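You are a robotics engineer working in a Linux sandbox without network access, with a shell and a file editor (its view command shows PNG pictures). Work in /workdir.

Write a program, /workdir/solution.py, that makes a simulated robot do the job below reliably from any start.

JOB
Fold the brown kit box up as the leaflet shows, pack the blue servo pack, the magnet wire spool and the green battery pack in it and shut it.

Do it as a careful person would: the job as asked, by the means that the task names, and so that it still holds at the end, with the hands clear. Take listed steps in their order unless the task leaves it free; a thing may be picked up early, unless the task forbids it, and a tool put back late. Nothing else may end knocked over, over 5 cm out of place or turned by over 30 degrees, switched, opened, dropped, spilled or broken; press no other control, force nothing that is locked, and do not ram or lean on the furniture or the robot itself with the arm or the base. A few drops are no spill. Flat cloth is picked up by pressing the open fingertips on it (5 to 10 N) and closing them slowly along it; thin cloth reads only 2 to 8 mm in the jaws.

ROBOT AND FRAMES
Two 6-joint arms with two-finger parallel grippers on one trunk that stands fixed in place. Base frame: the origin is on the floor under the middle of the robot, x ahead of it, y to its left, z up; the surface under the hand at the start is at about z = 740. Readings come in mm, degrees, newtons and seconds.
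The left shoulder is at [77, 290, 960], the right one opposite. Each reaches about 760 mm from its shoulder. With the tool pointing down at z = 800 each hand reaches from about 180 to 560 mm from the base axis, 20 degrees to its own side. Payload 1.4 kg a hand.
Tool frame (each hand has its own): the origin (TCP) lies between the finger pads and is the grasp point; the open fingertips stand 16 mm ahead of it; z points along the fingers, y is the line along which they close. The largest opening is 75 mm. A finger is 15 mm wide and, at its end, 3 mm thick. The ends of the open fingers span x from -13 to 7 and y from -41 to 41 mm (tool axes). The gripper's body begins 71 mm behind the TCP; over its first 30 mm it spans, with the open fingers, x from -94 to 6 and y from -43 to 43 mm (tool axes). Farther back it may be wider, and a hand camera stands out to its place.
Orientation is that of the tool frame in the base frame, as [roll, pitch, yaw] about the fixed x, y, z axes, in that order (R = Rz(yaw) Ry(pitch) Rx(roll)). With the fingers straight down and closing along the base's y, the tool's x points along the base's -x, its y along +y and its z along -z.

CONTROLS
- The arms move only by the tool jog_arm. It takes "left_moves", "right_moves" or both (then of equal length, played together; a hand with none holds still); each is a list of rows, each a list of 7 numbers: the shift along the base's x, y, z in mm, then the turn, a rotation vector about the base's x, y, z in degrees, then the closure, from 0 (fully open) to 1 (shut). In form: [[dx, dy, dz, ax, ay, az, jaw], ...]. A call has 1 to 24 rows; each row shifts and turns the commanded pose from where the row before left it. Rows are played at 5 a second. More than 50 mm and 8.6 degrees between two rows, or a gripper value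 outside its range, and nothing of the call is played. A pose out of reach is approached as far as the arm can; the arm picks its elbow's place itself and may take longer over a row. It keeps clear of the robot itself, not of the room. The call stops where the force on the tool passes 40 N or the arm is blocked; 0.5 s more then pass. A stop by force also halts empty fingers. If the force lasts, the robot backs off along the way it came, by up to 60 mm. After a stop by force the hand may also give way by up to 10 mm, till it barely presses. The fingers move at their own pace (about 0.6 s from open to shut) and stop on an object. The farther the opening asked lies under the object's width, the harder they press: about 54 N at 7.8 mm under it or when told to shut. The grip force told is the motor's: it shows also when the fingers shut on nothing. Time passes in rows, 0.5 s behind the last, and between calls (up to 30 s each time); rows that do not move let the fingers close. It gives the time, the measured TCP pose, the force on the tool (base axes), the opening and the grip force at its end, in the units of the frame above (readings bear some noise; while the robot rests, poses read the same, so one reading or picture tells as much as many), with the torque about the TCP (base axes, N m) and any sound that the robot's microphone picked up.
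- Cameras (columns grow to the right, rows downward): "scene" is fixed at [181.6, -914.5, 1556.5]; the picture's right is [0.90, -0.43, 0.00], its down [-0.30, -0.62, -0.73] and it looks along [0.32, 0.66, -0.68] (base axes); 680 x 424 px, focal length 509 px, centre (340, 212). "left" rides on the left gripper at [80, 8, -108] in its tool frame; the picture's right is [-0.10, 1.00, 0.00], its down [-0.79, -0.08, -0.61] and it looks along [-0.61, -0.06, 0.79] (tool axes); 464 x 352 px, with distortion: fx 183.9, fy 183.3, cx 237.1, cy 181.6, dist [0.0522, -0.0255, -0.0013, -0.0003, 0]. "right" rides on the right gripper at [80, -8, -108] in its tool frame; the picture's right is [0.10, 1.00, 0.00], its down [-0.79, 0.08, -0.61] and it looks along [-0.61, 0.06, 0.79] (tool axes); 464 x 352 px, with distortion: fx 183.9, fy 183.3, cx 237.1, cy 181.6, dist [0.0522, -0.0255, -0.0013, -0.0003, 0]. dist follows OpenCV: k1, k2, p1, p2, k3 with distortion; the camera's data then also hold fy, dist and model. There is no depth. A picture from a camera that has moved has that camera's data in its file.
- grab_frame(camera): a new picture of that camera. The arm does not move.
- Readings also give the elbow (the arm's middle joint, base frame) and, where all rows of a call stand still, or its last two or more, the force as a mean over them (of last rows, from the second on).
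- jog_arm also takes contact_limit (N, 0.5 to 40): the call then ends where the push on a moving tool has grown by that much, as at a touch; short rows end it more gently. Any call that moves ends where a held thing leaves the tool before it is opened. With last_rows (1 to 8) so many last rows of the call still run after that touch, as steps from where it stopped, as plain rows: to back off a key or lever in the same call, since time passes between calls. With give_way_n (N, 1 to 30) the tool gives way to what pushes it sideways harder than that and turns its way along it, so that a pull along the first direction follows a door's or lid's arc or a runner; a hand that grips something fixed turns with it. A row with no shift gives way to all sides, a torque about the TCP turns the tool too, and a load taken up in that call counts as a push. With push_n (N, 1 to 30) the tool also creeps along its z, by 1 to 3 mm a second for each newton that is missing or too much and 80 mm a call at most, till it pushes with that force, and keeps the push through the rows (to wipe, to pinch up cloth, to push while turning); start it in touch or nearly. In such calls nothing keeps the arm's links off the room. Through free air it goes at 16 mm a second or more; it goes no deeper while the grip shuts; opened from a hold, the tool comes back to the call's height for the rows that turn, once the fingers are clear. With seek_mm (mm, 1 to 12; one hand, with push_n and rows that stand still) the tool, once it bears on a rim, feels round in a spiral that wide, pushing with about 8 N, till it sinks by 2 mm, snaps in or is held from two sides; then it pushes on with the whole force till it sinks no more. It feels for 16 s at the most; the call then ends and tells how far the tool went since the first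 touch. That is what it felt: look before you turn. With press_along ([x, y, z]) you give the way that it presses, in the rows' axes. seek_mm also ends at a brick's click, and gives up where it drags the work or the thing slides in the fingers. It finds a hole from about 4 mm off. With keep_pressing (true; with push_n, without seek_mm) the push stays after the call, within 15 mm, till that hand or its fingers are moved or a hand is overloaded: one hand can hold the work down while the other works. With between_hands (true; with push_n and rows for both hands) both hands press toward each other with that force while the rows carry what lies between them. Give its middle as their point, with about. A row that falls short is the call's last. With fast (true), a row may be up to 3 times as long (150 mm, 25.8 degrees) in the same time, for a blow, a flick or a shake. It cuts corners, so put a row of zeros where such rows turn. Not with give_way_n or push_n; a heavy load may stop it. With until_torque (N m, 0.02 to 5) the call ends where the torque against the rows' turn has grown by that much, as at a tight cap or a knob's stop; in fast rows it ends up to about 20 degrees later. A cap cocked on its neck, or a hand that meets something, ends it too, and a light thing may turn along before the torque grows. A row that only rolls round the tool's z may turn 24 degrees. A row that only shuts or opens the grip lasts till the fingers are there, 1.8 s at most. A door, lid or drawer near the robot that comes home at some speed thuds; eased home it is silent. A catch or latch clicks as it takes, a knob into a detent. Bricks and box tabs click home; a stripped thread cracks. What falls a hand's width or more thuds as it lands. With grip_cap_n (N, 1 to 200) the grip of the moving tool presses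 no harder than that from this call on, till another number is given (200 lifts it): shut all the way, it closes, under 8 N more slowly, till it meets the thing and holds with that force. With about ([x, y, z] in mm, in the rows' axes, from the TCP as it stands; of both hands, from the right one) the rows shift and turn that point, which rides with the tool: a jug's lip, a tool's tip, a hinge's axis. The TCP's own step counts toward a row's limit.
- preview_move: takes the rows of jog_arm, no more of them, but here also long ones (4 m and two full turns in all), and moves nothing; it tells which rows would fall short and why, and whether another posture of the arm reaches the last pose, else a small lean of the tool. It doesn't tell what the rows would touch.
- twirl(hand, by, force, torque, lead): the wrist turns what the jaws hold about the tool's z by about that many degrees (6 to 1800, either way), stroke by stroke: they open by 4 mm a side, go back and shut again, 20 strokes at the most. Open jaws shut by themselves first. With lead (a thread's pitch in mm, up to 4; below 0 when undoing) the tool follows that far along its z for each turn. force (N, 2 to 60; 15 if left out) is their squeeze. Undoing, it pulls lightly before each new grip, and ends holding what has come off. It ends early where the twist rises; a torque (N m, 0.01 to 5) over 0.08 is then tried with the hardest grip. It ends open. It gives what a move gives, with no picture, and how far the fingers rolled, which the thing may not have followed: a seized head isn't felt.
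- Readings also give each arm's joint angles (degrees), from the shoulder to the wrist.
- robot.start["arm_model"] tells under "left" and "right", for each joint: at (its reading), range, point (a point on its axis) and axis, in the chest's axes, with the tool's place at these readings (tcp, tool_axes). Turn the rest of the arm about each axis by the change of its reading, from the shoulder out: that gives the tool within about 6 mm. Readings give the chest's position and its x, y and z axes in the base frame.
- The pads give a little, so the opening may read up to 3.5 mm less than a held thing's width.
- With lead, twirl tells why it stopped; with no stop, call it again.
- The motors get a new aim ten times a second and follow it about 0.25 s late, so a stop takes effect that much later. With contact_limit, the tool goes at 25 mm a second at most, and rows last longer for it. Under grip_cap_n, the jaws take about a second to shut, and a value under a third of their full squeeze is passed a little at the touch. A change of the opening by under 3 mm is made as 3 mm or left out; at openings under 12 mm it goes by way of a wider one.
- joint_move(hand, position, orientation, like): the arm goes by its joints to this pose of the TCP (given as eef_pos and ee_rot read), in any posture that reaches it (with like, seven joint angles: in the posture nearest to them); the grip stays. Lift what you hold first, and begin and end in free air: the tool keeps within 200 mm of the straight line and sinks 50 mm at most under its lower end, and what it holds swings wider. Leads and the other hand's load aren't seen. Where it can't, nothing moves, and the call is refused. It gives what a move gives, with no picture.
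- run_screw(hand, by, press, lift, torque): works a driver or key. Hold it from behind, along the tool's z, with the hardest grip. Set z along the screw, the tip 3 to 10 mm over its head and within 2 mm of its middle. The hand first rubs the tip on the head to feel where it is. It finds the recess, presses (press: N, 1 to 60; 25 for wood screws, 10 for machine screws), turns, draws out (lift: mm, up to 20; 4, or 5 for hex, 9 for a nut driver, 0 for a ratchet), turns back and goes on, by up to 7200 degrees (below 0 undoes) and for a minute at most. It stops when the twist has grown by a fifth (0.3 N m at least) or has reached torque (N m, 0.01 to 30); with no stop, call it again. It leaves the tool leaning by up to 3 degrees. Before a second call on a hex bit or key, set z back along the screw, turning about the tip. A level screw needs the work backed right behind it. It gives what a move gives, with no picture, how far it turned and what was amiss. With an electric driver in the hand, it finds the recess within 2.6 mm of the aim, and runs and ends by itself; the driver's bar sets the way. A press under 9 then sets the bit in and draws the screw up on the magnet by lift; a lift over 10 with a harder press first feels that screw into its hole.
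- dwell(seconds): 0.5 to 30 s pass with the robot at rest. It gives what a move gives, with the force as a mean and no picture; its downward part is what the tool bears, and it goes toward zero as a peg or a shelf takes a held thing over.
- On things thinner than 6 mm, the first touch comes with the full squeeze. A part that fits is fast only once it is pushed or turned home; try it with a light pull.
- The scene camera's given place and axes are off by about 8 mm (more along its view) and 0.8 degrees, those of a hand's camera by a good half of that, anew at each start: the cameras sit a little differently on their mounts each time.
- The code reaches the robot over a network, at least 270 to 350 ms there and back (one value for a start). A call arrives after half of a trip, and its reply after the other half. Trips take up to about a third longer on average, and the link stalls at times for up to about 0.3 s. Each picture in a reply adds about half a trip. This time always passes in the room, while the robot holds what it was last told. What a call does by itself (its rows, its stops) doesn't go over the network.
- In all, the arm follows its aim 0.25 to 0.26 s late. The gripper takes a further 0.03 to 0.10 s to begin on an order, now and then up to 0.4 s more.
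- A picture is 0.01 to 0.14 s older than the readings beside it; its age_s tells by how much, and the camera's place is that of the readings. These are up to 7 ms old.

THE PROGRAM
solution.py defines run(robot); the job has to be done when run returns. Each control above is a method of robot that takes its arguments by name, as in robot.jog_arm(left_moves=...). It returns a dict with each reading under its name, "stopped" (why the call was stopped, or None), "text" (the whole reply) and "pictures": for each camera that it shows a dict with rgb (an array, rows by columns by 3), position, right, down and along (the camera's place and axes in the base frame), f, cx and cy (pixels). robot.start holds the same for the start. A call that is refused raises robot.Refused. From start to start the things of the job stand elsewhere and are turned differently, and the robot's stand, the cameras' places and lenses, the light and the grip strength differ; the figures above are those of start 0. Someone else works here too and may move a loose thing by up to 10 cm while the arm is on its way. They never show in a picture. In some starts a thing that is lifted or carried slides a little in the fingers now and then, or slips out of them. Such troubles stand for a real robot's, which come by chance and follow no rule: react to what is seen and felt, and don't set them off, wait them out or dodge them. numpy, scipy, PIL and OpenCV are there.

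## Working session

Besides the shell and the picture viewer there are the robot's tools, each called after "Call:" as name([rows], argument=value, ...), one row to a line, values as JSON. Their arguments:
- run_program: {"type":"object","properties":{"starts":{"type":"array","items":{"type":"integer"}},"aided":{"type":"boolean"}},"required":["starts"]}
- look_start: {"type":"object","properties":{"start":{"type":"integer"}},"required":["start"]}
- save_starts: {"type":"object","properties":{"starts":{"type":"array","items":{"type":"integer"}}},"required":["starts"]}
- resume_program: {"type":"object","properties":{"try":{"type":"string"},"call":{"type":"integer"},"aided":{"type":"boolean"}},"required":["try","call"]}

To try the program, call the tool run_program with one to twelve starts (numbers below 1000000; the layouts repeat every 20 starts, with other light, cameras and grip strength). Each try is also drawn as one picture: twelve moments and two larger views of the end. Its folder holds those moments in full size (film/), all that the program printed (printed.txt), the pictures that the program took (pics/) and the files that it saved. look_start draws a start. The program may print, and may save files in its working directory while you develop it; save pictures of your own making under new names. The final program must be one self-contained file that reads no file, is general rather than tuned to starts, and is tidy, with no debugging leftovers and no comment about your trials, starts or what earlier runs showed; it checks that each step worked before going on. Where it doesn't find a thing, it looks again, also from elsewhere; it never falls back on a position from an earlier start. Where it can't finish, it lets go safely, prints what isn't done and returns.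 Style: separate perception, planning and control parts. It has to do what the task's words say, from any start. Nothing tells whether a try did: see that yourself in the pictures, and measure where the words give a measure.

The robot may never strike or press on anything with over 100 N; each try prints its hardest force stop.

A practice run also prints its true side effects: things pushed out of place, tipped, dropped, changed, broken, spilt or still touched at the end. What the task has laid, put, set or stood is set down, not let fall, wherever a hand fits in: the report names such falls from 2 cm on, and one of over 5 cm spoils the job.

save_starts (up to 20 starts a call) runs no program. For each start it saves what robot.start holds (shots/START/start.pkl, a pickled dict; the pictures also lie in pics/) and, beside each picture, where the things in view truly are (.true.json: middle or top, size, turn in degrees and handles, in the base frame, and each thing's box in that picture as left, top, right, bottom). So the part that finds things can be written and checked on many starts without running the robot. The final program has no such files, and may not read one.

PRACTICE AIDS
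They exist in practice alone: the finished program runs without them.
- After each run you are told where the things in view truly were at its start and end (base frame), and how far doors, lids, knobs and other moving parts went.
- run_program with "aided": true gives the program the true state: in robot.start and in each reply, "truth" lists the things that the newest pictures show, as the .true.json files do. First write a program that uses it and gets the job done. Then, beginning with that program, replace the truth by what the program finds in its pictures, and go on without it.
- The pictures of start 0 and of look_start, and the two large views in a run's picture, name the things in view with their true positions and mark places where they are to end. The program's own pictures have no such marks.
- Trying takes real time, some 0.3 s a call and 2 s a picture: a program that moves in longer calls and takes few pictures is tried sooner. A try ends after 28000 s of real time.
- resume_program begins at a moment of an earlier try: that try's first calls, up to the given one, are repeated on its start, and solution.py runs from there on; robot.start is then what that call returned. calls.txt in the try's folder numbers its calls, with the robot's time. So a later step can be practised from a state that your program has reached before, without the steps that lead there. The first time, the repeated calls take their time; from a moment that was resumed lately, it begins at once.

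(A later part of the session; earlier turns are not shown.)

```bash
cd /workdir; cat src/e2_steps.py
```

```text
# =====================================================================================================
# Planning: the poses of the steps, in the box frame
# =====================================================================================================

@dataclass(frozen=True)
class Crease(Step):
    """A crease that is folded from the flat.  spot is its middle, out points along the flap.  Card springs back,
    so once it rests above steep it is bent to overfold, and has to come to rest at enough."""
    panel: str
    spot: np.ndarray
    out: np.ndarray
    length: float
    half_span: float
    overfold: float
    enough: float
    steep: float = 34.0
    light_grip: float = 11.0
    firm_grip: float = 16.0

    @property
    def ranges(self):
        return (-self.half_span, 0, self.half_span, 1), (-28, 0, 28, 7)

    @property
    def along(self):
        return np.cross(Z, self.out)

    def radial(self, angle):
        return self.out * cos(angle) + Z * sin(angle)

    def normal(self, angle):
        return Z * cos(angle) - self.out * sin(angle)

    def pose(self, facing, slide, roll, inside, lean, gap, force=None):
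        """The jaws across the crease, the inner fingertip on the card, the hand leant the way that the flap folds."""
        axes = turn(self.out, roll) @ tool_axes(heading(self.along) + facing)
        place = self.spot - inside * self.out + scaled(self.along, slide) + CARD * Z
        return Pose(place, turn(-self.along, lean) @ axes, finger_point(axes, -self.out, gap), gap, force)

    def poses(self, *values):
        inside = FULL_GAP - 8 - self.length
        return [self.pose(*values, inside, 0, FULL_GAP).raised(HOVER), self.pose(*values, inside, 0, FULL_GAP, -24 * Z - 6 * self.out),
                self.pose(*values, 10, 40, 50, -22 * Z - 6 * self.out), self.pose(*values, inside + 10, 47, 25, -14 * Z)]


PAD_REACH = 40.0    # how far up a finger the edge of a flap may lie


def planting(c, start):
    """How far inside a crease the fingertip is planted, for the jaws to span a flap that stands at this angle."""
    rise = c.length * sin(start)
    span = np.sqrt((FULL_GAP - 8) ** 2 - rise ** 2 + min(rise, PAD_REACH) ** 2)
    return min(span - max(c.length * cos(start), 0) - CARD * sin(start), c.length)


def lifting_path(c, inside, start, steep):
    """Angles, leans and openings that lift a flap between a planted fingertip and the other finger's pad, with its
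    edge sticking to the pad, until the hand can lean no farther or the flap stands steep to the jaws."""
    angle = np.arange(start, 170.0)
    x, z = inside + c.length * cos(angle), c.length * sin(angle)
    held = min(z[0], PAD_REACH)
    gap = np.sqrt(np.maximum(x * x + z * z - held ** 2, 1))
    lean = np.degrees(np.arctan2(z, x) - np.arctan2(held, gap))
    count = max(np.argmax((lean > 45) | (angle - lean > steep) | (angle > c.overfold)), 1)
    return angle[:count], lean[:count], gap[:count]


def bending_path(c, inside, start, first_lean):
    """The same for pushing a steep flap over by closing the jaws."""
    angle = np.linspace(start, c.overfold, 40)
    lean = np.interp(angle, (start, (start + c.overfold) / 2), (first_lean, 42))
    between = angle - lean
    on_pad = inside * cos(lean) + c.length * cos(between) + CARD * sin(between)
    on_tip = (inside * sin(angle) + CARD) / np.maximum(sin(between), 0.3)
    return angle, lean, np.minimum.accumulate(np.where(between < 90, on_pad, on_tip))


def in_rows(path, pace):
    """A path's values at even steps of so many degrees or mm."""
    _, leans, gaps = path
    way = np.cumsum(np.maximum(np.diff(leans, prepend=leans[0]), -np.diff(gaps, prepend=gaps[0]))) / pace
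    return [[np.interp(step, way, values) for values in path] for step in np.linspace(0, way[-1], int(way[-1]) + 2)[1:]]


class Pinch:
    """One stroke on a flap that stands at the angle start.  A fingertip is planted inside the crease, and the other
    finger lifts the flap's edge as the jaws close and the hand leans; a flap that is steep enough is then pushed
    right over.  Its paths list angle, lean and opening."""

    def __init__(self, c, start, inside=None):
        self.crease, self.low, bend = c, start < 22, start > c.steep
        self.inside = inside or (12 if start < 8 else planting(c, start))
        lifting = lifting_path(c, self.inside, start, 55 if bend else 70)
        self.first, self.lifting = [path[0] for path in lifting], in_rows(lifting, 7)
        self.bending = in_rows(bending_path(c, self.inside, *self.lifting[-1][:2]), 4) if bend else []
        self.rest = max(sprung_back((self.lifting + self.bending)[-1][0]), start)


def sprung_back(angle):
    """Where a crease comes to rest after it was bent to an angle."""
    return 0.6 * (angle - 13)


EAR_OVERFOLD, EAR_ENOUGH = 166.0, 83.0


@dataclass(frozen=True)
class Ear(Step):
    """An ear of a standing side wall; side and end tell at which corner of the box."""
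    panel: str
    side: int
    end: int
    kinds, ranges = (90, -90), ((0, 0, 45, 10),)

    @property
    def wall(self):
        return PANELS[self.panel].parent

    @property
    def hands(self):
        return ("left",) if self.end > 0 else ("right",)

    def pose(self, facing, head_start, angle, wall=86.0, gap=0.0):
        """The ear between the fingers.  The hand may begin turned ahead of the ear, to spare its wrist."""
        sense = self.side * self.end
        tilt = turn(self.side * Y, 90 - wall)
        away = self.end * facing > 0
        place = vec(0, self.end * 71.2, 29) + apply(turn(Z, sense * angle), self.end * (42 if away else 50) * Y)
        axes = tool_axes(facing + sense * np.maximum(min(angle, 158), head_start))
        return Pose(vec(self.side * 84, 0, 0) + apply(tilt, place), tilt @ axes, FINGERTIP, gap)

    def astride(self, facing, head_start, start, wall=86.0):
        """The open fingers on both sides of an ear that stands at the angle start."""
        pose = self.pose(facing, head_start, start, 88, 32 + 0.45 * np.max(head_start - start, initial=0))
        pose.place = self.pose(facing, head_start, start, wall).place + self.side * 2 * X
        return pose

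    def poses(self, *values):
        return [self.astride(*values, 0).raised(HOVER)] + [self.pose(*values, angle) for angle in (0, 45, 75, 105, 135, EAR_OVERFOLD)]


HOOKED = 48.0    # with so much curl, the inner wall can be pressed down from above


def radial(angle):
    """Along a panel at the front that stands at this angle."""
    return vec(0, cos(angle), sin(angle))


@dataclass(frozen=True)
class Front(Step):
    """A stroke on the front wall, which rests at the angle wall, and on the inner wall; curl is the sum of the two
    folds between them.  A lean above 0 takes the hand's top out of the box."""
    wall: float
    curl: float
    ranges = (-10, 0, 10, 4), (-20, 0, 20, 10)

    @staticmethod
    def corner(wall):
        return vec(0, 74.5, CARD / 2) + 49.2 * radial(wall)

    @classmethod
    def edge(cls, wall, curl):
        return cls.corner(wall) + 6.6 * radial(wall + 0.3 * curl) + 45.7 * radial(wall + curl)

    @staticmethod
    def hand(values, tip, side, lean, gap, force=None):
        """With the tip of its finger on this side along y at a place; for side 0, with the middle between the tips."""
        facing, slide, roll = values
        axes = turn(Y, roll) @ tool_axes(facing)
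        return Pose(tip + scaled(X, slide), turn(-X, lean) @ axes, finger_point(axes, side * Y, gap), gap, force)

    def ready(self, values):
        """Just short of the card."""
        raise NotImplementedError

    def path(self, values):
        raise NotImplementedError

    def hover(self, values):
        return self.ready(values).raised(max(self.edge(self.wall, self.curl)[2] + 30, HOVER))

    def poses(self, *values):
        path = self.path(values)
        return [self.hover(values), self.ready(values), *path[::-(len(path) // 3 + 1)]]


class Peeling(Front):
    """The outer finger's pad lifts the inner wall's edge off the table by friction."""

    def pose(self, values, wall, clear=0.0):
        tip = (self.edge(wall, wall / 2) - CARD / 2 * Z) * vec(1, 1, 0.85) + clear * Y
        return self.hand(values, tip, 1, 8, 30, -np.interp(wall, (20, 30, 46), (10, 5, 2)) * Y * (clear == 0))

    def ready(self, values):
        return self.pose(values, 0, 10)

    def path(self, values):
        return [self.pose(values, wall) for wall in range(4, 50, 4)]


class Raising(Front):
    """The shut fingers push the wall square: a straight one near its edge, a hooked one at its corner."""

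    def pose(self, values, wall, clear=0.0):
        if self.curl > HOOKED:
            end, angle, push = self.corner(wall), wall, np.interp(wall, (20, 86), (3, 7.5))
        else:
            end, angle, push = self.edge(wall, self.curl + 8), wall + self.curl + 8, 2.8
        slope = max(angle, 68)
        tip = end - min(12, end[2] - 3) * radial(slope) + 4.3 * radial(slope - 90) + clear * Y
        force = push * radial(angle + 90) - 2.5 * ramp(angle, 65, 20) * radial(angle)
        return self.hand(values, tip, 0, 42, 0, force * (clear == 0))

    def ready(self, values):
        return self.pose(values, self.wall - 6 * (self.curl < HOOKED), 20)

    def path(self, values):
        return [self.pose(values, wall) for wall in np.linspace(self.wall + 9, 90, 8)]


class Hooking(Front):
    """The inner wall is gripped, and turned far inward while the front wall is laid on the table."""

    def pose(self, values, wall, angle, gap=0.0, force=None):
        tip = self.edge(wall, angle - wall) - 21 * radial(angle) - 6 * cos(values[0]) * X
        return self.hand(values, tip, 0, np.clip(90 - angle, -46, 44), gap, force)

    def astride(self, values):
        return self.pose(values, self.wall, self.wall + self.curl, 42)

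    def ready(self, values):
        return self.astride(values).backed(40)

    def path(self, values):
        steps = (self.wall, min(self.wall, 12), 2), (self.wall + self.curl, 85, 136), (0, 6, 10)
        rows = zip(*[np.interp(np.linspace(0, 1, 22), (0, 0.4, 1), column) for column in steps])
        return [self.pose(values, wall, angle, 0, -press * Z) for wall, angle, press in rows]


class Tucking(Front):
    """The inner fingertip presses the hooked inner wall over the ears and down against them, while the outer finger
    backs the front wall.  The fingers work near one end, so that the hand's heel can then press the other end home."""
    ranges = (-4, 0, 4, 4), (-15, 0, 15, 10)
    # the angles of inner and front wall, the tip's way from the edge, lean, opening, force inward and downward
    course = vec((135, 60, 13, 42, 52, 1, 1), (158, 66, 13, 42, 49, 1.5, 2.8), (175, 73, 13, 40, 44, 2, 3.6),
                 (191, 80, 13, 28, 40, 2.5, 4.2), (211, 85, 12, 14, 37, 1.6, 6.5), (234, 88, 10, 3, 30, 1, 5),
                 (252, 90, 9, 0, 22, 1, 4), (270, 90, 9, 0, 9, 1, 4))

    def hand(self, values, tip, *others):
        return super().hand(values, tip - 56 * cos(values[0]) * X, *others)

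    def pose(self, values, angle, clear=0.0):
        wall, inset, lean, gap, inward, downward = (np.interp(angle, self.course[:, 0], column) for column in self.course.T[1:])
        wall = max(min(wall, angle - self.curl), self.wall)
        tip = self.edge(wall, angle - wall) - inset * radial(angle) - (CARD / 2 + clear) * radial(angle + 90)
        return self.hand(values, tip, -1, lean, max(gap, 54 * (clear > 0)), -(inward * Y + downward * Z) * (clear == 0))

    def ready(self, values):
        return self.pose(values, self.wall + self.curl, 18)

    def path(self, values):
        return [self.pose(values, angle) for angle in np.arange(270, min(self.wall + self.curl, 200), -11)[::-1]]

    def pressing(self, values, force, roll=22.0):
        facing, slide, _ = values
        pose = self.hand((facing, slide, roll * cos(facing) + 0 * slide), vec(0, 71.5, 20), 0, 0, 0)
        return Pose(pose.place + apply(pose.axes, HEEL - FINGERTIP), pose.axes, HEEL, 0, -force * Z)

    def parting(self, values):
        return [self.hand(values, vec(0, 74, 22), 0, 0, 70), self.hand(values, vec(0, 82, 95), 0, 12, 70)]

    def poses(self, *values):
        return [*super().poses(*values), self.pressing(values, 28), self.parting(values)[-1]]


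def front_stroke(wall, curl):
    """What is to be done next to a front wall that rests so."""
    if curl > HOOKED:
        return Tucking(wall, curl) if wall > np.interp(curl, (72, 85), (12, 38)) else Raising(wall, curl)
    if wall + curl > 34:
        return Hooking(wall, curl)
    return Raising(wall, curl) if Front.edge(wall, curl)[2] > 18 else Peeling(wall, curl)


class Lid(Step):
    """The back wall and the lid.  angle is the sum of their folds; the back wall stops at a right angle."""
    hands, ranges = ("right",), ((-35, 0, 35, 4),)

    @staticmethod
    def radial(angle):
        return vec(0, -cos(angle), sin(angle))

    @staticmethod
    def normal(angle):
        return vec(0, sin(angle), cos(angle))

    def corner(self, angle):
        wall = min(max(angle - 8, 0.8 * angle), 90)
        return vec(0, -74.5, CARD / 2) + 49.2 * self.radial(wall) + 139 * self.radial(angle)

    def lifting(self, values, angle, flap, shut=True):
        """The creased flap between the jaws.  The hand stays upright until the flap is, too."""
        facing, slide = values
        width = 24 * max(cos(angle + flap), 0)
        place = self.corner(angle) + 16 * self.radial(angle + flap) - width / 2 * Y + scaled(X, slide)
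        force = (1.0 * self.normal(angle) + 3.0 * self.radial(angle)) * (angle > 0)
        return Pose(place, turn(-X, np.clip(angle + flap - 90, 0, 24)) @ tool_axes(facing), FINGERTIP, 0 if shut else width + 28, force)

    def pushing(self, values, angle, clear=0.0):
        """The lid's front corner between the open jaws, with the hind finger on its outside."""
        facing, slide = values
        lean, overlap, gap = (np.interp(angle, (52, 110, 156), steps) for steps in ((-38, -30, -16), (25, 25, 48), (75, 75, 68)))
        axes = turn(-X, lean) @ tool_axes(facing)
        place = self.corner(angle) - overlap * self.radial(max(angle, 52)) - (CARD / 2 + clear) * self.normal(max(angle, 52))
        return Pose(place + scaled(X, slide), axes, finger_point(axes, -Y, gap), gap, 1.5 * self.normal(angle) * (clear == 0))

    def tucking(self, values, angle, flap, down, lift, force):
        """The fore finger on the flap, this far down from its crease, and the hind finger by lift above the lid."""
        facing, slide = values
        corner = self.corner(angle)
        fore = corner + down * self.radial(angle + flap) - CARD / 2 * self.normal(angle + flap)
        span = fore - (corner - 44 * self.radial(angle) - (CARD / 2 + lift) * self.normal(angle))
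        axes = turn(-X, np.degrees(np.arctan2(-span[2], span[1]))) @ tool_axes(facing)
        return Pose(fore + scaled(X, slide), axes, finger_point(axes, Y, norm(span)), norm(span), force)

    def tucking_path(self, values, flap):
        """From a flap that rests at this angle to one that has its edge behind the front wall."""
        return [self.tucking(values, angle, bend, down, lift, vec(0, -push, -press)) for angle, bend, down, lift, push, press in (
            (134, flap, 29, 0, 0, 1), (140, flap + 12, 30, 5, 0, 1.5), (146, (flap + 105) / 2, 31, 5, 1, 1.5), (152, 88, 32, 4, 1.5, 1.5),
            (156, 98, 33, 2, 2, 1), (159, 102, 33, 0, 2, 1), (162, 104, 28, -2, 2, 2), (166, 102, 20, -3, 1.5, 2))]

    def pressing(self, values, angle, force=ZERO):
        facing, slide = values
        axes = turn(X, 8) @ tool_axes(facing)
        place = self.corner(angle) - 40 * self.radial(angle) - CARD / 2 * self.normal(angle)
        return Pose(place + scaled(X, slide), axes, finger_point(axes, -Y, 60), 60, 2 * self.normal(angle) + force)


class LidLifting(Lid):
    def poses(self, *values):
        return [self.lifting(values, 0, 47, False).raised(HOVER), self.lifting(values, 0, 47), self.lifting(values, 56, 47)]


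class LidRaising(Lid):
    def poses(self, *values):
        return [self.pushing(values, 20, 15).backed(60), self.pushing(values, 20, 15), self.pushing(values, 108)]


class LidShutting(Lid):
    def poses(self, *values):
        return [self.pushing(values, 42, 15).backed(60), self.pushing(values, 42, 15), self.pushing(values, 110),
                self.tucking(values, 159, 100, 33, 0, -2 * Y), self.pressing(values, 180)]


@dataclass(frozen=True)
class Hold(Step):
    """The shut fingers press the card down, within spread of a spot; the kind tells the spot's y."""
    kinds: tuple = field()
    spread: tuple
    force: float

    @property
    def ranges(self):
        return [(-s, 0, s, 3) for s in self.spread] + [(-170, 0, 170, 1), (-28, 0, 28, 4), (-28, 0, 28, 4)]

    def poses(self, spot, x, y, yaw, lean_x, lean_y):
        pose = Pose(scaled(X, x) + scaled(Y, spot + y) + CARD * Z, tool_axes(yaw, scaled(X, lean_x) + scaled(Y, lean_y)),
                    FINGERTIP, 0, -self.force * Z)
        return [pose.raised(HOVER), pose]


@dataclass(frozen=True)
class Tow(Step):
    """A standing flap is pinched, and the box slid from one frame to another.  The kind tells the flap's crease,
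    its angle, and which way the hand faces."""
    kinds: tuple = field()
    start: Frame
    goal: Frame
    ranges = (-25, 0, 25, 3), (-25, 0, 25, 5)

    def grip(self, kind, slide, lean, shut=True):
        c, angle, facing = kind
        height = max(c.length * sin(angle) - 18, 12)
        face, edge = height * cos(angle) / sin(angle), c.length * cos(angle)
        place = c.spot + (face + edge) / 2 * c.out + scaled(c.along, slide) + height * Z
        return Pose(place, tool_axes(heading(c.along) + facing) @ turn(Y, lean), FINGERTIP, 0 if shut else abs(edge - face) + 32)

    def poses(self, *values):
        astride = self.grip(*values, False)
        arrived = astride.moved(self.goal, self.start)
        return [astride.raised(HOVER), astride, arrived, arrived.raised(HOVER)]


@dataclass(frozen=True)
class Carry(Step):
    """A part is taken from one frame and set down near another, with a margin round it; the kind tells how the jaws
    are turned to it at either.  The hand leans about the line of closing, and at first a little across it."""
    part: Part
    source: Frame
    target: Frame
    leeway: tuple
    margin: float
    kinds: tuple = field()

    @property
    def ranges(self):
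        along, across, turning = self.leeway
        spin = (-180, 0, 180, 0) if self.part.round else (-6, 0, 6, 3)
        return (-25, 0, 52, 8), (-7, 0, 7, 8), spin, (-along, 0, along, 6), (-across, 0, across, 6), (-turning, 0, turning, 4)

    def grip(self, place, yaw, lean, cross, gap):
        ahead = apply(turn(Z, yaw), -X)
        axes = turn(ahead, cross) @ tool_axes(yaw) @ turn(Y, -lean)
        tips = place - scaled(ahead, 8 * np.tan(np.radians(lean - 25))) + scaled(Z, 4 + gap / 2 * np.abs(sin(cross)))
        return Pose(tips, axes, FINGERTIP, gap)

    def taking(self, kind, lean, cross, spin, *_):
        """In the source's frame."""
        return self.grip(ZERO, kind[0] + spin, lean, cross, min(self.part.span(kind[0]) + 24, FULL_GAP))

    def setting(self, kind, lean, _cross, _spin, x, y, yaw):
        """In the target's frame."""
        place = scaled(X, x) + scaled(Y, y)
        pose = self.grip(place, kind[1] + yaw, lean, 0 * lean, self.part.span(kind[0]) + 9)
        foot, out = self.part.outline()
        pose.load = place[..., None, :] + apply(turn(Z, yaw + kind[1] - kind[0])[..., None, :, :], foot + self.margin * out) + 10 * Z
        return pose

    def arrival(self, kind, *values):
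        """The part's frame in the target's when it has been set down."""
        *_, x, y, yaw = values
        return Frame(vec(x, y, 0), float(yaw) + kind[1] - kind[0])

    def poses(self, *values):
        taking, setting = self.taking(*values).moved(self.source, self.target), self.setting(*values)
        return [taking.raised(HOVER), taking, setting.raised(HOVER + 8), setting]


def plan_carry(site, part, source, berth):
    """The carry that takes a part to its berth, and its stance.  A part that is too far off or ill turned for that
    is first brought nearer."""
    def rated(carry, hands=None):
        return carry, choose(Site(site.chains, carry.target, site.slabs), carry, hands)

    across = ((0, 0), (0, 180)) if part.round else ((0, 0), (0, 180), (180, 0), (180, 180))
    direct = rated(Carry(part, source, berth, (4, 4, 60 if part.round else 6), 0, across))
    if direct[1].room > 6:
        return direct
    options = [direct]
    if room_to_slabs(site.slabs, berth.to_base(part.outline()[0] + 10 * Z)) < -4:
        middle = berth.carrying(part.berth.relative(Frame(CARD * Z, 0)))
        options.append(rated(Carry(part, source, middle, (48, 34, 90), 2, across)))
    for hand in HANDS:
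        way = (source.origin - SHOULDER[hand]) * vec(1, 1, 0)
        nearer = Frame(source.origin - way * (1 - min(460 / norm(way), 0.9)), source.yaw)
        for facings in ((0, 180), (90, 270))[:2 - part.round]:
            options.append(rated(Carry(part, source, nearer, (60, 60, 60), 18, tuple((f, f) for f in facings)), [hand]))
    return max(options, key=lambda option: min(option[1].room, 16) - 9 * (option[0].kinds[0][0] == 90))
```

```bash
cd /workdir; cat src/f1_ctrl.py src/f2_hands.py
```

```text
# =====================================================================================================
# Control: soft arms that are steered by a place and a force
# =====================================================================================================

SHORTFALL_LIMIT = 15.0


class Stopped(Exception):
    """The robot ended a move early or could not follow it."""


class Arm:
    """Collects the rows of one arm.  Places, axes and forces are given in self.frame, the box frame as this
    arm's own camera last saw it.  The aim is set off from the goal by what friction and the force take."""

    def __init__(self, rig, chain):
        self.rig, self.chain, self.hand, self.nominal = rig, chain, chain.hand, Chain(chain.hand)
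        self.frame, self.point, self.gap = BASE, FINGERTIP, FULL_GAP
        self.load = NOTHING
        self.lag_up, self.lag_down = JOINT_FRICTION.copy(), -JOINT_FRICTION
        self.take_up()
        self.unsure = True

    def take_up(self, command=None):
        """Start anew from the measured pose.  The command is the robot's commanded pose, in its own reckoning."""
        self.q = self.read_joints()
        self.position, self.axes = self.chain.tcp(self.q)
        self.command = command or read_pose(self.rig.reading, self.hand)
        self.lag = self.nominal.joints(*self.command) - self.q
        self.force, self.torque, self.rows, self.unsure = ZERO, ZERO, [], False

    def read_joints(self):
        return self.nominal.joints(*read_pose(self.rig.reading, self.hand))

    def measured(self):
        return self.chain.tcp(self.read_joints())

    @property
    def balls(self):
        return self.chain.balls(self.q)

    @property
    def outlines(self):
        """Its balls as the arm is meant to stand, as it stands and as it is aimed."""
        return self.chain.balls(np.stack([self.q, self.read_joints(), self.nominal.joints(*self.command)])[:, None])

    @property
    def tip(self):
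        position, axes = self.measured()
        return self.frame.from_base(position + axes @ self.point)

    @property
    def attitude(self):
        return self.frame.axes.T @ self.measured()[1]

    @property
    def goal(self):
        return self.frame.from_base(self.position + self.axes @ self.point)

    @property
    def width(self):
        return self.rig.reading[self.hand + "_gripper_width"]

    @property
    def felt(self):
        return self.frame.axes.T @ vec(*self.rig.reading[self.hand + "_contact_force"])

    def move(self, place=None, axes=None, force=None, gap=None, point=None, torque=None, rows=None, step=25.0):
        """Take the working point straight to a place while all else (the torque is in N mm) changes evenly."""
        start = (self.position + self.axes @ self.point, self.force, self.torque, self.point, self.gap)
        end = (None if place is None else self.frame.to_base(place), None if force is None else self.frame.axes @ force,
               None if torque is None else self.frame.axes @ torque, point, gap)
        change = [0 * a if b is None else b - a for a, b in zip(start, end)]
        axes0, spin = self.axes, ZERO if axes is None else turn_of(self.frame.axes @ axes @ self.axes.T)
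        rows = rows or int(np.ceil(max(norm(change[0]) / step, norm(spin) / 6, norm(change[1]) / 8, 1)))
        for share in np.arange(1, rows + 1) / rows:
            place, self.force, self.torque, self.point, self.gap = (a + share * b for a, b in zip(start, change))
            self.axes = turn(spin, share) @ axes0
            self.position = place - self.axes @ self.point
            self.add_row(self.chain.joints(self.position, self.axes))
        return self

    def go(self, pose, **options):
        return self.move(pose.place, pose.axes, **{"force": pose.push, "gap": pose.gap, "point": pose.point, **options})

    def jaws(self, gap):
        """From the next row on, ask for this opening."""
        self.gap = float(np.clip(gap, 0, FULL_GAP))
        return self

    def shift(self, way, **options):
        return self.move(self.goal + way, **options)

    def glide(self, route):
        """Pass through postures at an even pace."""
        route = np.vstack([self.q, route])
        steps = np.maximum(norm(np.diff(self.chain.tcp(route)[0], axis=0)) / 32, np.abs(np.diff(route, axis=0)).max(-1) / 7.5)
        way = np.r_[0, np.cumsum(steps + 1e-6)]
        for along in np.linspace(0, way[-1], int(way[-1]) + 2)[1:]:
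            self.add_row(vec(*[np.interp(along, way, joint) for joint in route.T]))
        self.position, self.axes = self.chain.tcp(self.q)
        return self

    def wait(self, rows):
        return self.move(rows=rows)

    def add_row(self, q):
        self.lag = np.clip(self.lag + 6 * (q - self.q), self.lag_down, self.lag_up)
        self.q = q
        push = self.chain.deflection(q, self.position + self.axes @ self.point, self.force, self.torque)
        lead = norm(self.chain.tcp(q + self.lag + push)[0] - self.chain.tcp(q)[0])
        aim = self.nominal.tcp(q + self.lag + push * min(1, MOST_LEAD / (lead + 1)))
        self.rows.append((*aim, 1.0 if len(self.load) else np.clip(1 - self.gap / FULL_GAP, 0, 1)))

    def learn_friction(self):
        """After a free move, fit the allowance for friction and sag to where the joints came to rest."""
        lag = self.q + self.lag - self.read_joints()
        up, down = self.lag >= self.lag_up - 1e-6, self.lag <= self.lag_down + 1e-6
        miss = np.clip(np.where(up, lag - self.lag_up, np.where(down, lag - self.lag_down, 0)), -1, 1)
        self.lag_down = self.lag_down + np.where(down, 0.7, 0.25) * miss
        self.lag_up = np.maximum(self.lag_up + np.where(up, 0.7, 0.25) * miss, self.lag_down + 0.2)


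class Rig:
    """The two arms and their link to the robot."""

    def __init__(self, robot, chains):
        self.robot, self.reading = robot, robot.start
        self.arms = {hand: Arm(self, chain) for hand, chain in chains.items()}

    def __getitem__(self, hand):
        return self.arms[hand]

    def call(self, control, **arguments):
        try:
            self.reading = control(**arguments)
        except self.robot.Refused as refusal:
            for arm in self.arms.values():
                arm.unsure = True
            raise Stopped(str(refusal)) from refusal

    def play(self, settle=False, **options):
        """Send the collected rows; with settle, the arms end at rest in free air.  Card that slips along the
        fingers makes the robot stop as if it had lost a thing; the rest of the rows is then sent again."""
        arms = [arm for arm in self.arms.values() if arm.rows]
        count = max([len(arm.rows) + 2 * settle for arm in arms], default=0)
        aims = [{arm.hand: arm.rows[min(k, len(arm.rows) - 1)] for arm in arms} for k in range(count)]
        for arm in arms:
            arm.rows = []
        while aims:
            moves, reached = self.cut_rows(aims)
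            self.call(self.robot.jog_arm, **{hand + "_moves": rows for hand, rows in moves.items()}, **options)
            stop = self.reading["stopped"]
            if stop and ("left the tool" not in stop or any(len(arm.load) for arm in arms)):
                for arm in arms:
                    arm.take_up()
                raise Stopped(stop)
            for arm in arms:
                arm.command = read_pose(self.reading, arm.hand) if stop else arm.command
                self.check_reach(arm)
            row = re.search(r"row (\d+)", stop or "")
            aims = aims[reached[int(row.group(1)) - 1]:] if row else aims[reached[-1] + 1:]
        for arm in arms:
            if settle and not arm.force.any() and not arm.unsure:
                arm.learn_friction()

    def cut_rows(self, aims):
        """The rows of one call, and for each row the number of the aim that it leads to."""
        moves, reached = {hand: [] for hand in aims[0]}, []
        for k, aim in enumerate(aims):
            steps = {hand: (position - self[hand].command[0], turn_of(axes @ self[hand].command[1].T), closure)
                     for hand, (position, axes, closure) in aim.items()}
            parts = int(np.ceil(max(1, *[max(norm(way) / 49, norm(spin) / 8.5) for way, spin, _ in steps.values()])))
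            if len(reached) + parts > 24:
                break
            reached += [k] * parts
            for hand, (way, spin, closure) in steps.items():
                moves[hand] += [[float(v) for v in (*way / parts, *spin / parts, closure)]] * parts
                self[hand].command = aim[hand][:2]
        return moves, reached

    def check_reach(self, arm):
        notes = [str(note) for key, note in self.reading.items() if key.startswith(arm.hand + " hand out of reach")]
        if notes:
            arm.unsure = True
            if max(map(float, re.findall(r"short by ([\d.]+) mm", notes[0])), default=0) > SHORTFALL_LIMIT:
                raise Stopped("the %s hand fell short: %s" % (arm.hand, notes[0]))

    def pin_command(self, arm):
        """Make the robot's commanded pose known again; the arm has to be in free air."""
        position, axes = read_pose(self.reading, arm.hand)
        position = position + 5 * Z
        orientation = Rotation.from_matrix(axes).as_euler("xyz", degrees=True)
        self.call(self.robot.joint_move, hand=arm.hand, position=position.tolist(), orientation=orientation.tolist())
        arm.take_up((position, axes))

    def travel(self, arm, pose, slabs):
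        """Carry a hand through free air to a pose in its frame, over the slabs and around the other arm."""
        if arm.unsure:
            self.pin_command(arm)
        goal, reach = arm.chain.solve(*pose.tool(arm.frame))
        site = Site({arm.hand: arm.chain}, arm.frame, slabs)
        outline = np.vstack([finger_outline(pose.gap), arm.load])
        route = plan_route(site, arm.hand, arm.q, goal, self[other_hand(arm.hand)].balls, outline)
        if reach < LEAST_ROOM - 10 or route is None:
            raise Stopped("the %s hand finds no way to its place" % arm.hand)
        arm.point, arm.gap = pose.point, pose.gap
        arm.glide(route)
        self.play(settle=True)


# =====================================================================================================
# Control: strokes on the card and on the parts.  Each begins and ends with the hand in the air above them.
# =====================================================================================================

PRESS, INWARD = 17.0, 4.5
NO_CAP = 200


class Hands:
    def __init__(self, rig):
        self.rig = rig

    def press_down(self, arm, pose):
        arm.go(pose.raised(22)).move(pose.place, step=10).move(force=pose.push)
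        self.rig.play()

    def withdraw(self, arm):
        arm.move(force=ZERO, torque=ZERO).shift(max(HOVER - arm.goal[2], 10) * Z)
        self.rig.play()

    def let_go(self, arm):
        """Open the jaws a little, wherever they are, and draw them up out of the work."""
        arm.take_up(None if arm.unsure else arm.command)
        arm.jaws(arm.width + 16).wait(3).shift(-20 * arm.attitude[:, 2], step=10)
        arm.shift(np.clip(HOVER + 15 - arm.goal[2], 20, 80) * Z, step=15)
        self.rig.play(grip_cap_n=NO_CAP)

    def plant(self, arm, pinch, values):
        """Set the inner fingertip down, and again with an allowance if it comes to stand too far off its spot; by a
        low flap, the outer one is set on the table.  Gives how far inside the crease it is aimed and stands."""
        c, (start, lean, gap), aim = pinch.crease, pinch.first, pinch.inside
        wide = min(gap + CARD * sin(start) + 10, FULL_GAP)
        for attempt in range(3):
            landing = c.pose(*values, aim, lean - 2 * pinch.low, wide)
            arm.go(landing.raised(max(arm.goal[2], 12))).go(landing.raised(12)).go(landing, step=6).wait(1)
            arm.move(force=-PRESS * Z, torque=6 * pinch.low * wide * c.along, rows=3)
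            self.rig.play(grip_cap_n=16)
            inside = (c.spot - arm.tip) @ c.out
            if abs(inside - pinch.inside) < 4.5 or attempt == 2:
                return aim, float(np.clip(inside, pinch.inside - 6, pinch.inside + 6))
            aim += np.clip(0.8 * (pinch.inside - inside), -12, 12)
            arm.move(force=ZERO, torque=ZERO, rows=2)

    def pinch_up(self, arm, pinch, values):
        def at(lean, gap, force=None):
            return c.pose(*values, aim, lean + slope * (1 - lean / 60), gap, force)

        rig, c = self.rig, pinch.crease
        aim, inside = self.plant(arm, pinch, values)
        pinch, push = Pinch(c, pinch.first[0], inside), -PRESS * Z - INWARD * c.out
        _, lean, gap = pinch.first
        slope = np.degrees(np.arcsin(arm.attitude[2, 1])) * np.sign(arm.attitude[:, 1] @ c.out) - lean
        arm.move(axes=at(lean, gap).axes, force=push, torque=5.5 * pinch.low * gap * c.along, rows=1)
        arm.jaws(gap - 6).move(point=at(lean, gap).point, rows=4)
        rig.play()
        arm.move(torque=-330 * c.along, rows=1)
        for _, lean, gap in pinch.lifting:
            arm.go(at(lean, gap, push), gap=max(gap - 12, 0), rows=1)
        arm.wait(1)
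        rig.play(grip_cap_n=c.light_grip)
        if pinch.bending:
            for _, lean, gap in pinch.bending:
                arm.go(at(lean, gap, -(PRESS + 4) * Z - 6.5 * c.out), gap=min(gap - 2, arm.gap), rows=1)
            arm.wait(8)
            rig.play(grip_cap_n=c.firm_grip)
        gap = min(inside + max(c.length * cos(pinch.rest), 0) + 14, FULL_GAP)
        arm.go(at(lean * 0.8, max(arm.width + 7, gap - 15), -9 * Z), torque=ZERO, rows=3)
        arm.go(at(6, gap).raised(8), rows=5).go(at(0, gap).raised(HOVER))
        rig.play(settle=True, grip_cap_n=NO_CAP)

    def tow(self, arm, tow, values):
        rig, frame = self.rig, arm.frame
        goal = Frame(tow.goal.origin + (frame.origin - tow.start.origin) * Z, tow.goal.yaw)
        astride = tow.grip(*values, False)
        arm.go(astride.raised(HOVER)).go(astride, step=14).go(tow.grip(*values), rows=3).wait(3)
        rig.play(grip_cap_n=22)
        for share in np.linspace(0, 1, int(frame.apart(goal) / 10) + 3)[1:]:
            arm.frame = frame.toward(goal, share)
            arm.go(tow.grip(*values), rows=1)
        arm.wait(3).go(astride, rows=3).wait(1).go(astride.raised(HOVER))
        rig.play(settle=True, grip_cap_n=22)
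        return goal

    def fold_ear(self, arm, ear, values, wall, start):
        """Take an ear between the fingers, turn it far past square, and bring it back.  Tells whether it stayed
        between them."""
        def at(angle, wall=86.0, gap=0.0):
            return ear.pose(*values, angle, wall, gap)

        rig, astride, angle = self.rig, ear.astride(*values, start, wall), max(float(values[1]), start)
        arm.go(astride.raised(60)).go(astride, step=14)
        arm.go(at((start + angle) / 2, 86, astride.gap / 3), rows=2).go(at(angle), rows=2).wait(3)
        rig.play(grip_cap_n=25)
        if arm.width > CARD / 3:
            for angle in np.linspace(angle, EAR_OVERFOLD, int((EAR_OVERFOLD - angle) / 7.5) + 2)[1:]:
                arm.go(at(angle), rows=1)
            arm.wait(4)
            for angle in np.linspace(EAR_OVERFOLD, 90, 10)[1:]:
                arm.go(at(angle), rows=1)
            rig.play()
        held = arm.width > CARD / 3
        arm.go(at(angle, 85, 26), rows=2).wait(1).go(at(angle, 87, 26).raised(HOVER))
        rig.play(settle=True, grip_cap_n=NO_CAP)
        return held

    def follow(self, arm, poses, **options):
        """Pass through poses against springy card, adding to their force what it takes to keep up with them."""
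        extra = ZERO
        for pose in poses:
            for _ in range(3):
                arm.go(pose, force=pose.push + extra, rows=2)
                self.rig.play(**options)
                miss = (pose.place - arm.tip) * vec(0, 1, 1)
                extra = np.clip(extra + 0.09 * miss, (0, -4, -8), (0, 3.5, 3.5))
                if norm(miss) < 8:
                    break

    def peel_front(self, arm, stroke, values):
        """Bend the flat front wall up by the inner wall's edge, far enough for that to stay off the table.  The
        fingertip slides up to the edge as its push on the table is eased."""
        landing, touching = stroke.ready(values), stroke.pose(values, 0)
        arm.go(landing.raised(14)).go(landing, step=6).move(force=-4 * Z, rows=2)
        arm.go(touching, force=touching.push - 10 * Z, rows=4).go(touching, force=touching.push - 2 * Z, rows=8)
        self.rig.play(grip_cap_n=NO_CAP)
        for pose in stroke.path(values):
            arm.go(pose, rows=1)
        arm.wait(2).go(stroke.pose(values, 32, 20), step=12).go(stroke.pose(values, 24, 30).raised(HOVER))
        self.rig.play(settle=True)

    def raise_front(self, arm, stroke, values):
        beside = stroke.ready(values)
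        arm.go(beside.raised(beside.place[2] + 20)).go(beside, step=8)
        self.follow(arm, stroke.path(values), grip_cap_n=20)
        for wall in (76, 64, 52, 40):
            arm.go(stroke.pose(values, wall, (90 - wall) / 3), rows=1)
        arm.shift(35 * Z)
        self.rig.play(settle=True, grip_cap_n=NO_CAP)

    def hook_front(self, arm, stroke, values):
        """Tells whether the inner wall was between the fingers."""
        rig, last = self.rig, stroke.astride(values)
        arm.go(stroke.ready(values)).go(last, step=10).move(gap=0, rows=3).wait(3)
        rig.play(grip_cap_n=26)
        held = arm.width > CARD / 3
        if held:
            for pose in stroke.path(values):
                arm.go(pose, torque=-20 * pose.push[2] * X, rows=1)
            arm.wait(4)
            rig.play()
            last = stroke.pose(values, 22, 88, 42)
            arm.go(last, gap=0, torque=ZERO, rows=10)
        arm.go(last, rows=3).wait(1).go(last.backed(45), step=15)
        rig.play(settle=True, grip_cap_n=26)
        return held

    def tuck_front(self, arm, stroke, values):
        """Tells whether the tabs may have gone into their slots."""
        rig = self.rig
        arm.go(stroke.ready(values), step=12)
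        self.follow(arm, stroke.path(values), grip_cap_n=30)
        arm.jaws(0).wait(3)
        rig.play()
        squeezed = 2 * CARD < arm.width < 5 * CARD
        if squeezed:
            self.press_home(arm, stroke, values)
        arm.jaws(40).move(force=ZERO, rows=2)
        for pose in stroke.parting(values):
            arm.go(pose, step=15)
        rig.play(settle=True, grip_cap_n=NO_CAP)
        return squeezed

    def press_home(self, arm, stroke, values):
        arm.go(stroke.pressing(values, 0), rows=8).go(stroke.pressing(values, 28), rows=6).wait(2)
        self.rig.play(grip_cap_n=8)

    def lift_lid(self, arm, lid, values, flap):
        """Lift the lid by its flap, far enough for it to stay off the table."""
        rig, astride = self.rig, lid.lifting(values, 0, flap, False)
        arm.go(astride.raised(HOVER)).go(astride, step=14).go(lid.lifting(values, 0, flap), rows=3).wait(3)
        rig.play(grip_cap_n=18)
        for angle in range(4, 60, 4):
            arm.go(lid.lifting(values, angle, flap), rows=1)
        for angle in range(50, 19, -6):
            arm.go(lid.lifting(values, angle, flap), force=ZERO, rows=1)
        rig.play()
        arm.jaws(60).wait(3).shift(50 * Z)
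        rig.play(settle=True, grip_cap_n=NO_CAP)

    def push_lid(self, arm, lid, values, start, end):
        behind = lid.pushing(values, start - 4, 12)
        arm.go(behind.backed(60)).go(behind)
        for angle in np.linspace(start, end, int((end - start) / 5) + 2)[1:]:
            arm.go(lid.pushing(values, angle), rows=1)
        self.rig.play(grip_cap_n=NO_CAP)

    def raise_lid(self, arm, lid, values, start):
        """Push the lid from behind until the back wall is square, and let it come back."""
        self.push_lid(arm, lid, values, start, 108)
        arm.wait(2)
        for angle in range(101, 50, -7):
            arm.go(lid.pushing(values, angle), force=ZERO, rows=1)
        arm.go(lid.pushing(values, 48, 15)).go(lid.pushing(values, 48, 15).backed(70))
        self.rig.play(settle=True)

    def shut_lid(self, arm, lid, values, start, flap):
        """Push the lid over with one finger, guide its flap behind the front wall with the other, and press it home."""
        self.push_lid(arm, lid, values, start, 132)
        for pose in lid.tucking_path(values, flap):
            arm.go(pose, rows=3).wait(1)
            self.rig.play()
        arm.go(lid.pressing(values, 170), rows=4).go(lid.pressing(values, 180, -3 * Z), rows=4).wait(2)
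        self.rig.play()
        arm.move(force=Y - 8 * Z).wait(3)
        self.rig.play()
        arm.move(force=ZERO).shift(12 * Z).shift(70 * Z)
        self.rig.play(settle=True)

    def pick_up(self, arm, part, pose, span):
        """Tells whether the part is in the jaws; the arm's frame is the part's."""
        rig, sink = self.rig, (pose.gap - span) / 2 * abs(pose.axes[2, 1])
        arm.go(pose.raised(40)).go(pose, step=10).wait(1)
        rig.play()
        if arm.tip[2] < pose.place[2] + 11:
            arm.jaws(0).shift(-sink * Z, rows=4).wait(3)
            rig.play(grip_cap_n=45)
        if not span - 6 < arm.width < span + 4 or arm.gap:
            arm.jaws(pose.gap).wait(3).go(pose.raised(HOVER))
            rig.play(settle=True)
            return False
        arm.load = (part.outline()[0] - pose.place) @ pose.axes + pose.point
        arm.shift(20 * Z, step=10)
        rig.play()
        return True

    def set_down(self, arm, pose):
        arm.go(pose.raised(max(arm.goal[2], 18))).go(pose.raised(18), step=18).go(pose, step=6).move(force=-2.5 * Z).wait(2)
        self.rig.play()
        arm.load = NOTHING
        arm.move(force=ZERO).wait(3).go(pose.raised(HOVER + 10), step=18)
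        self.rig.play(settle=True)
```

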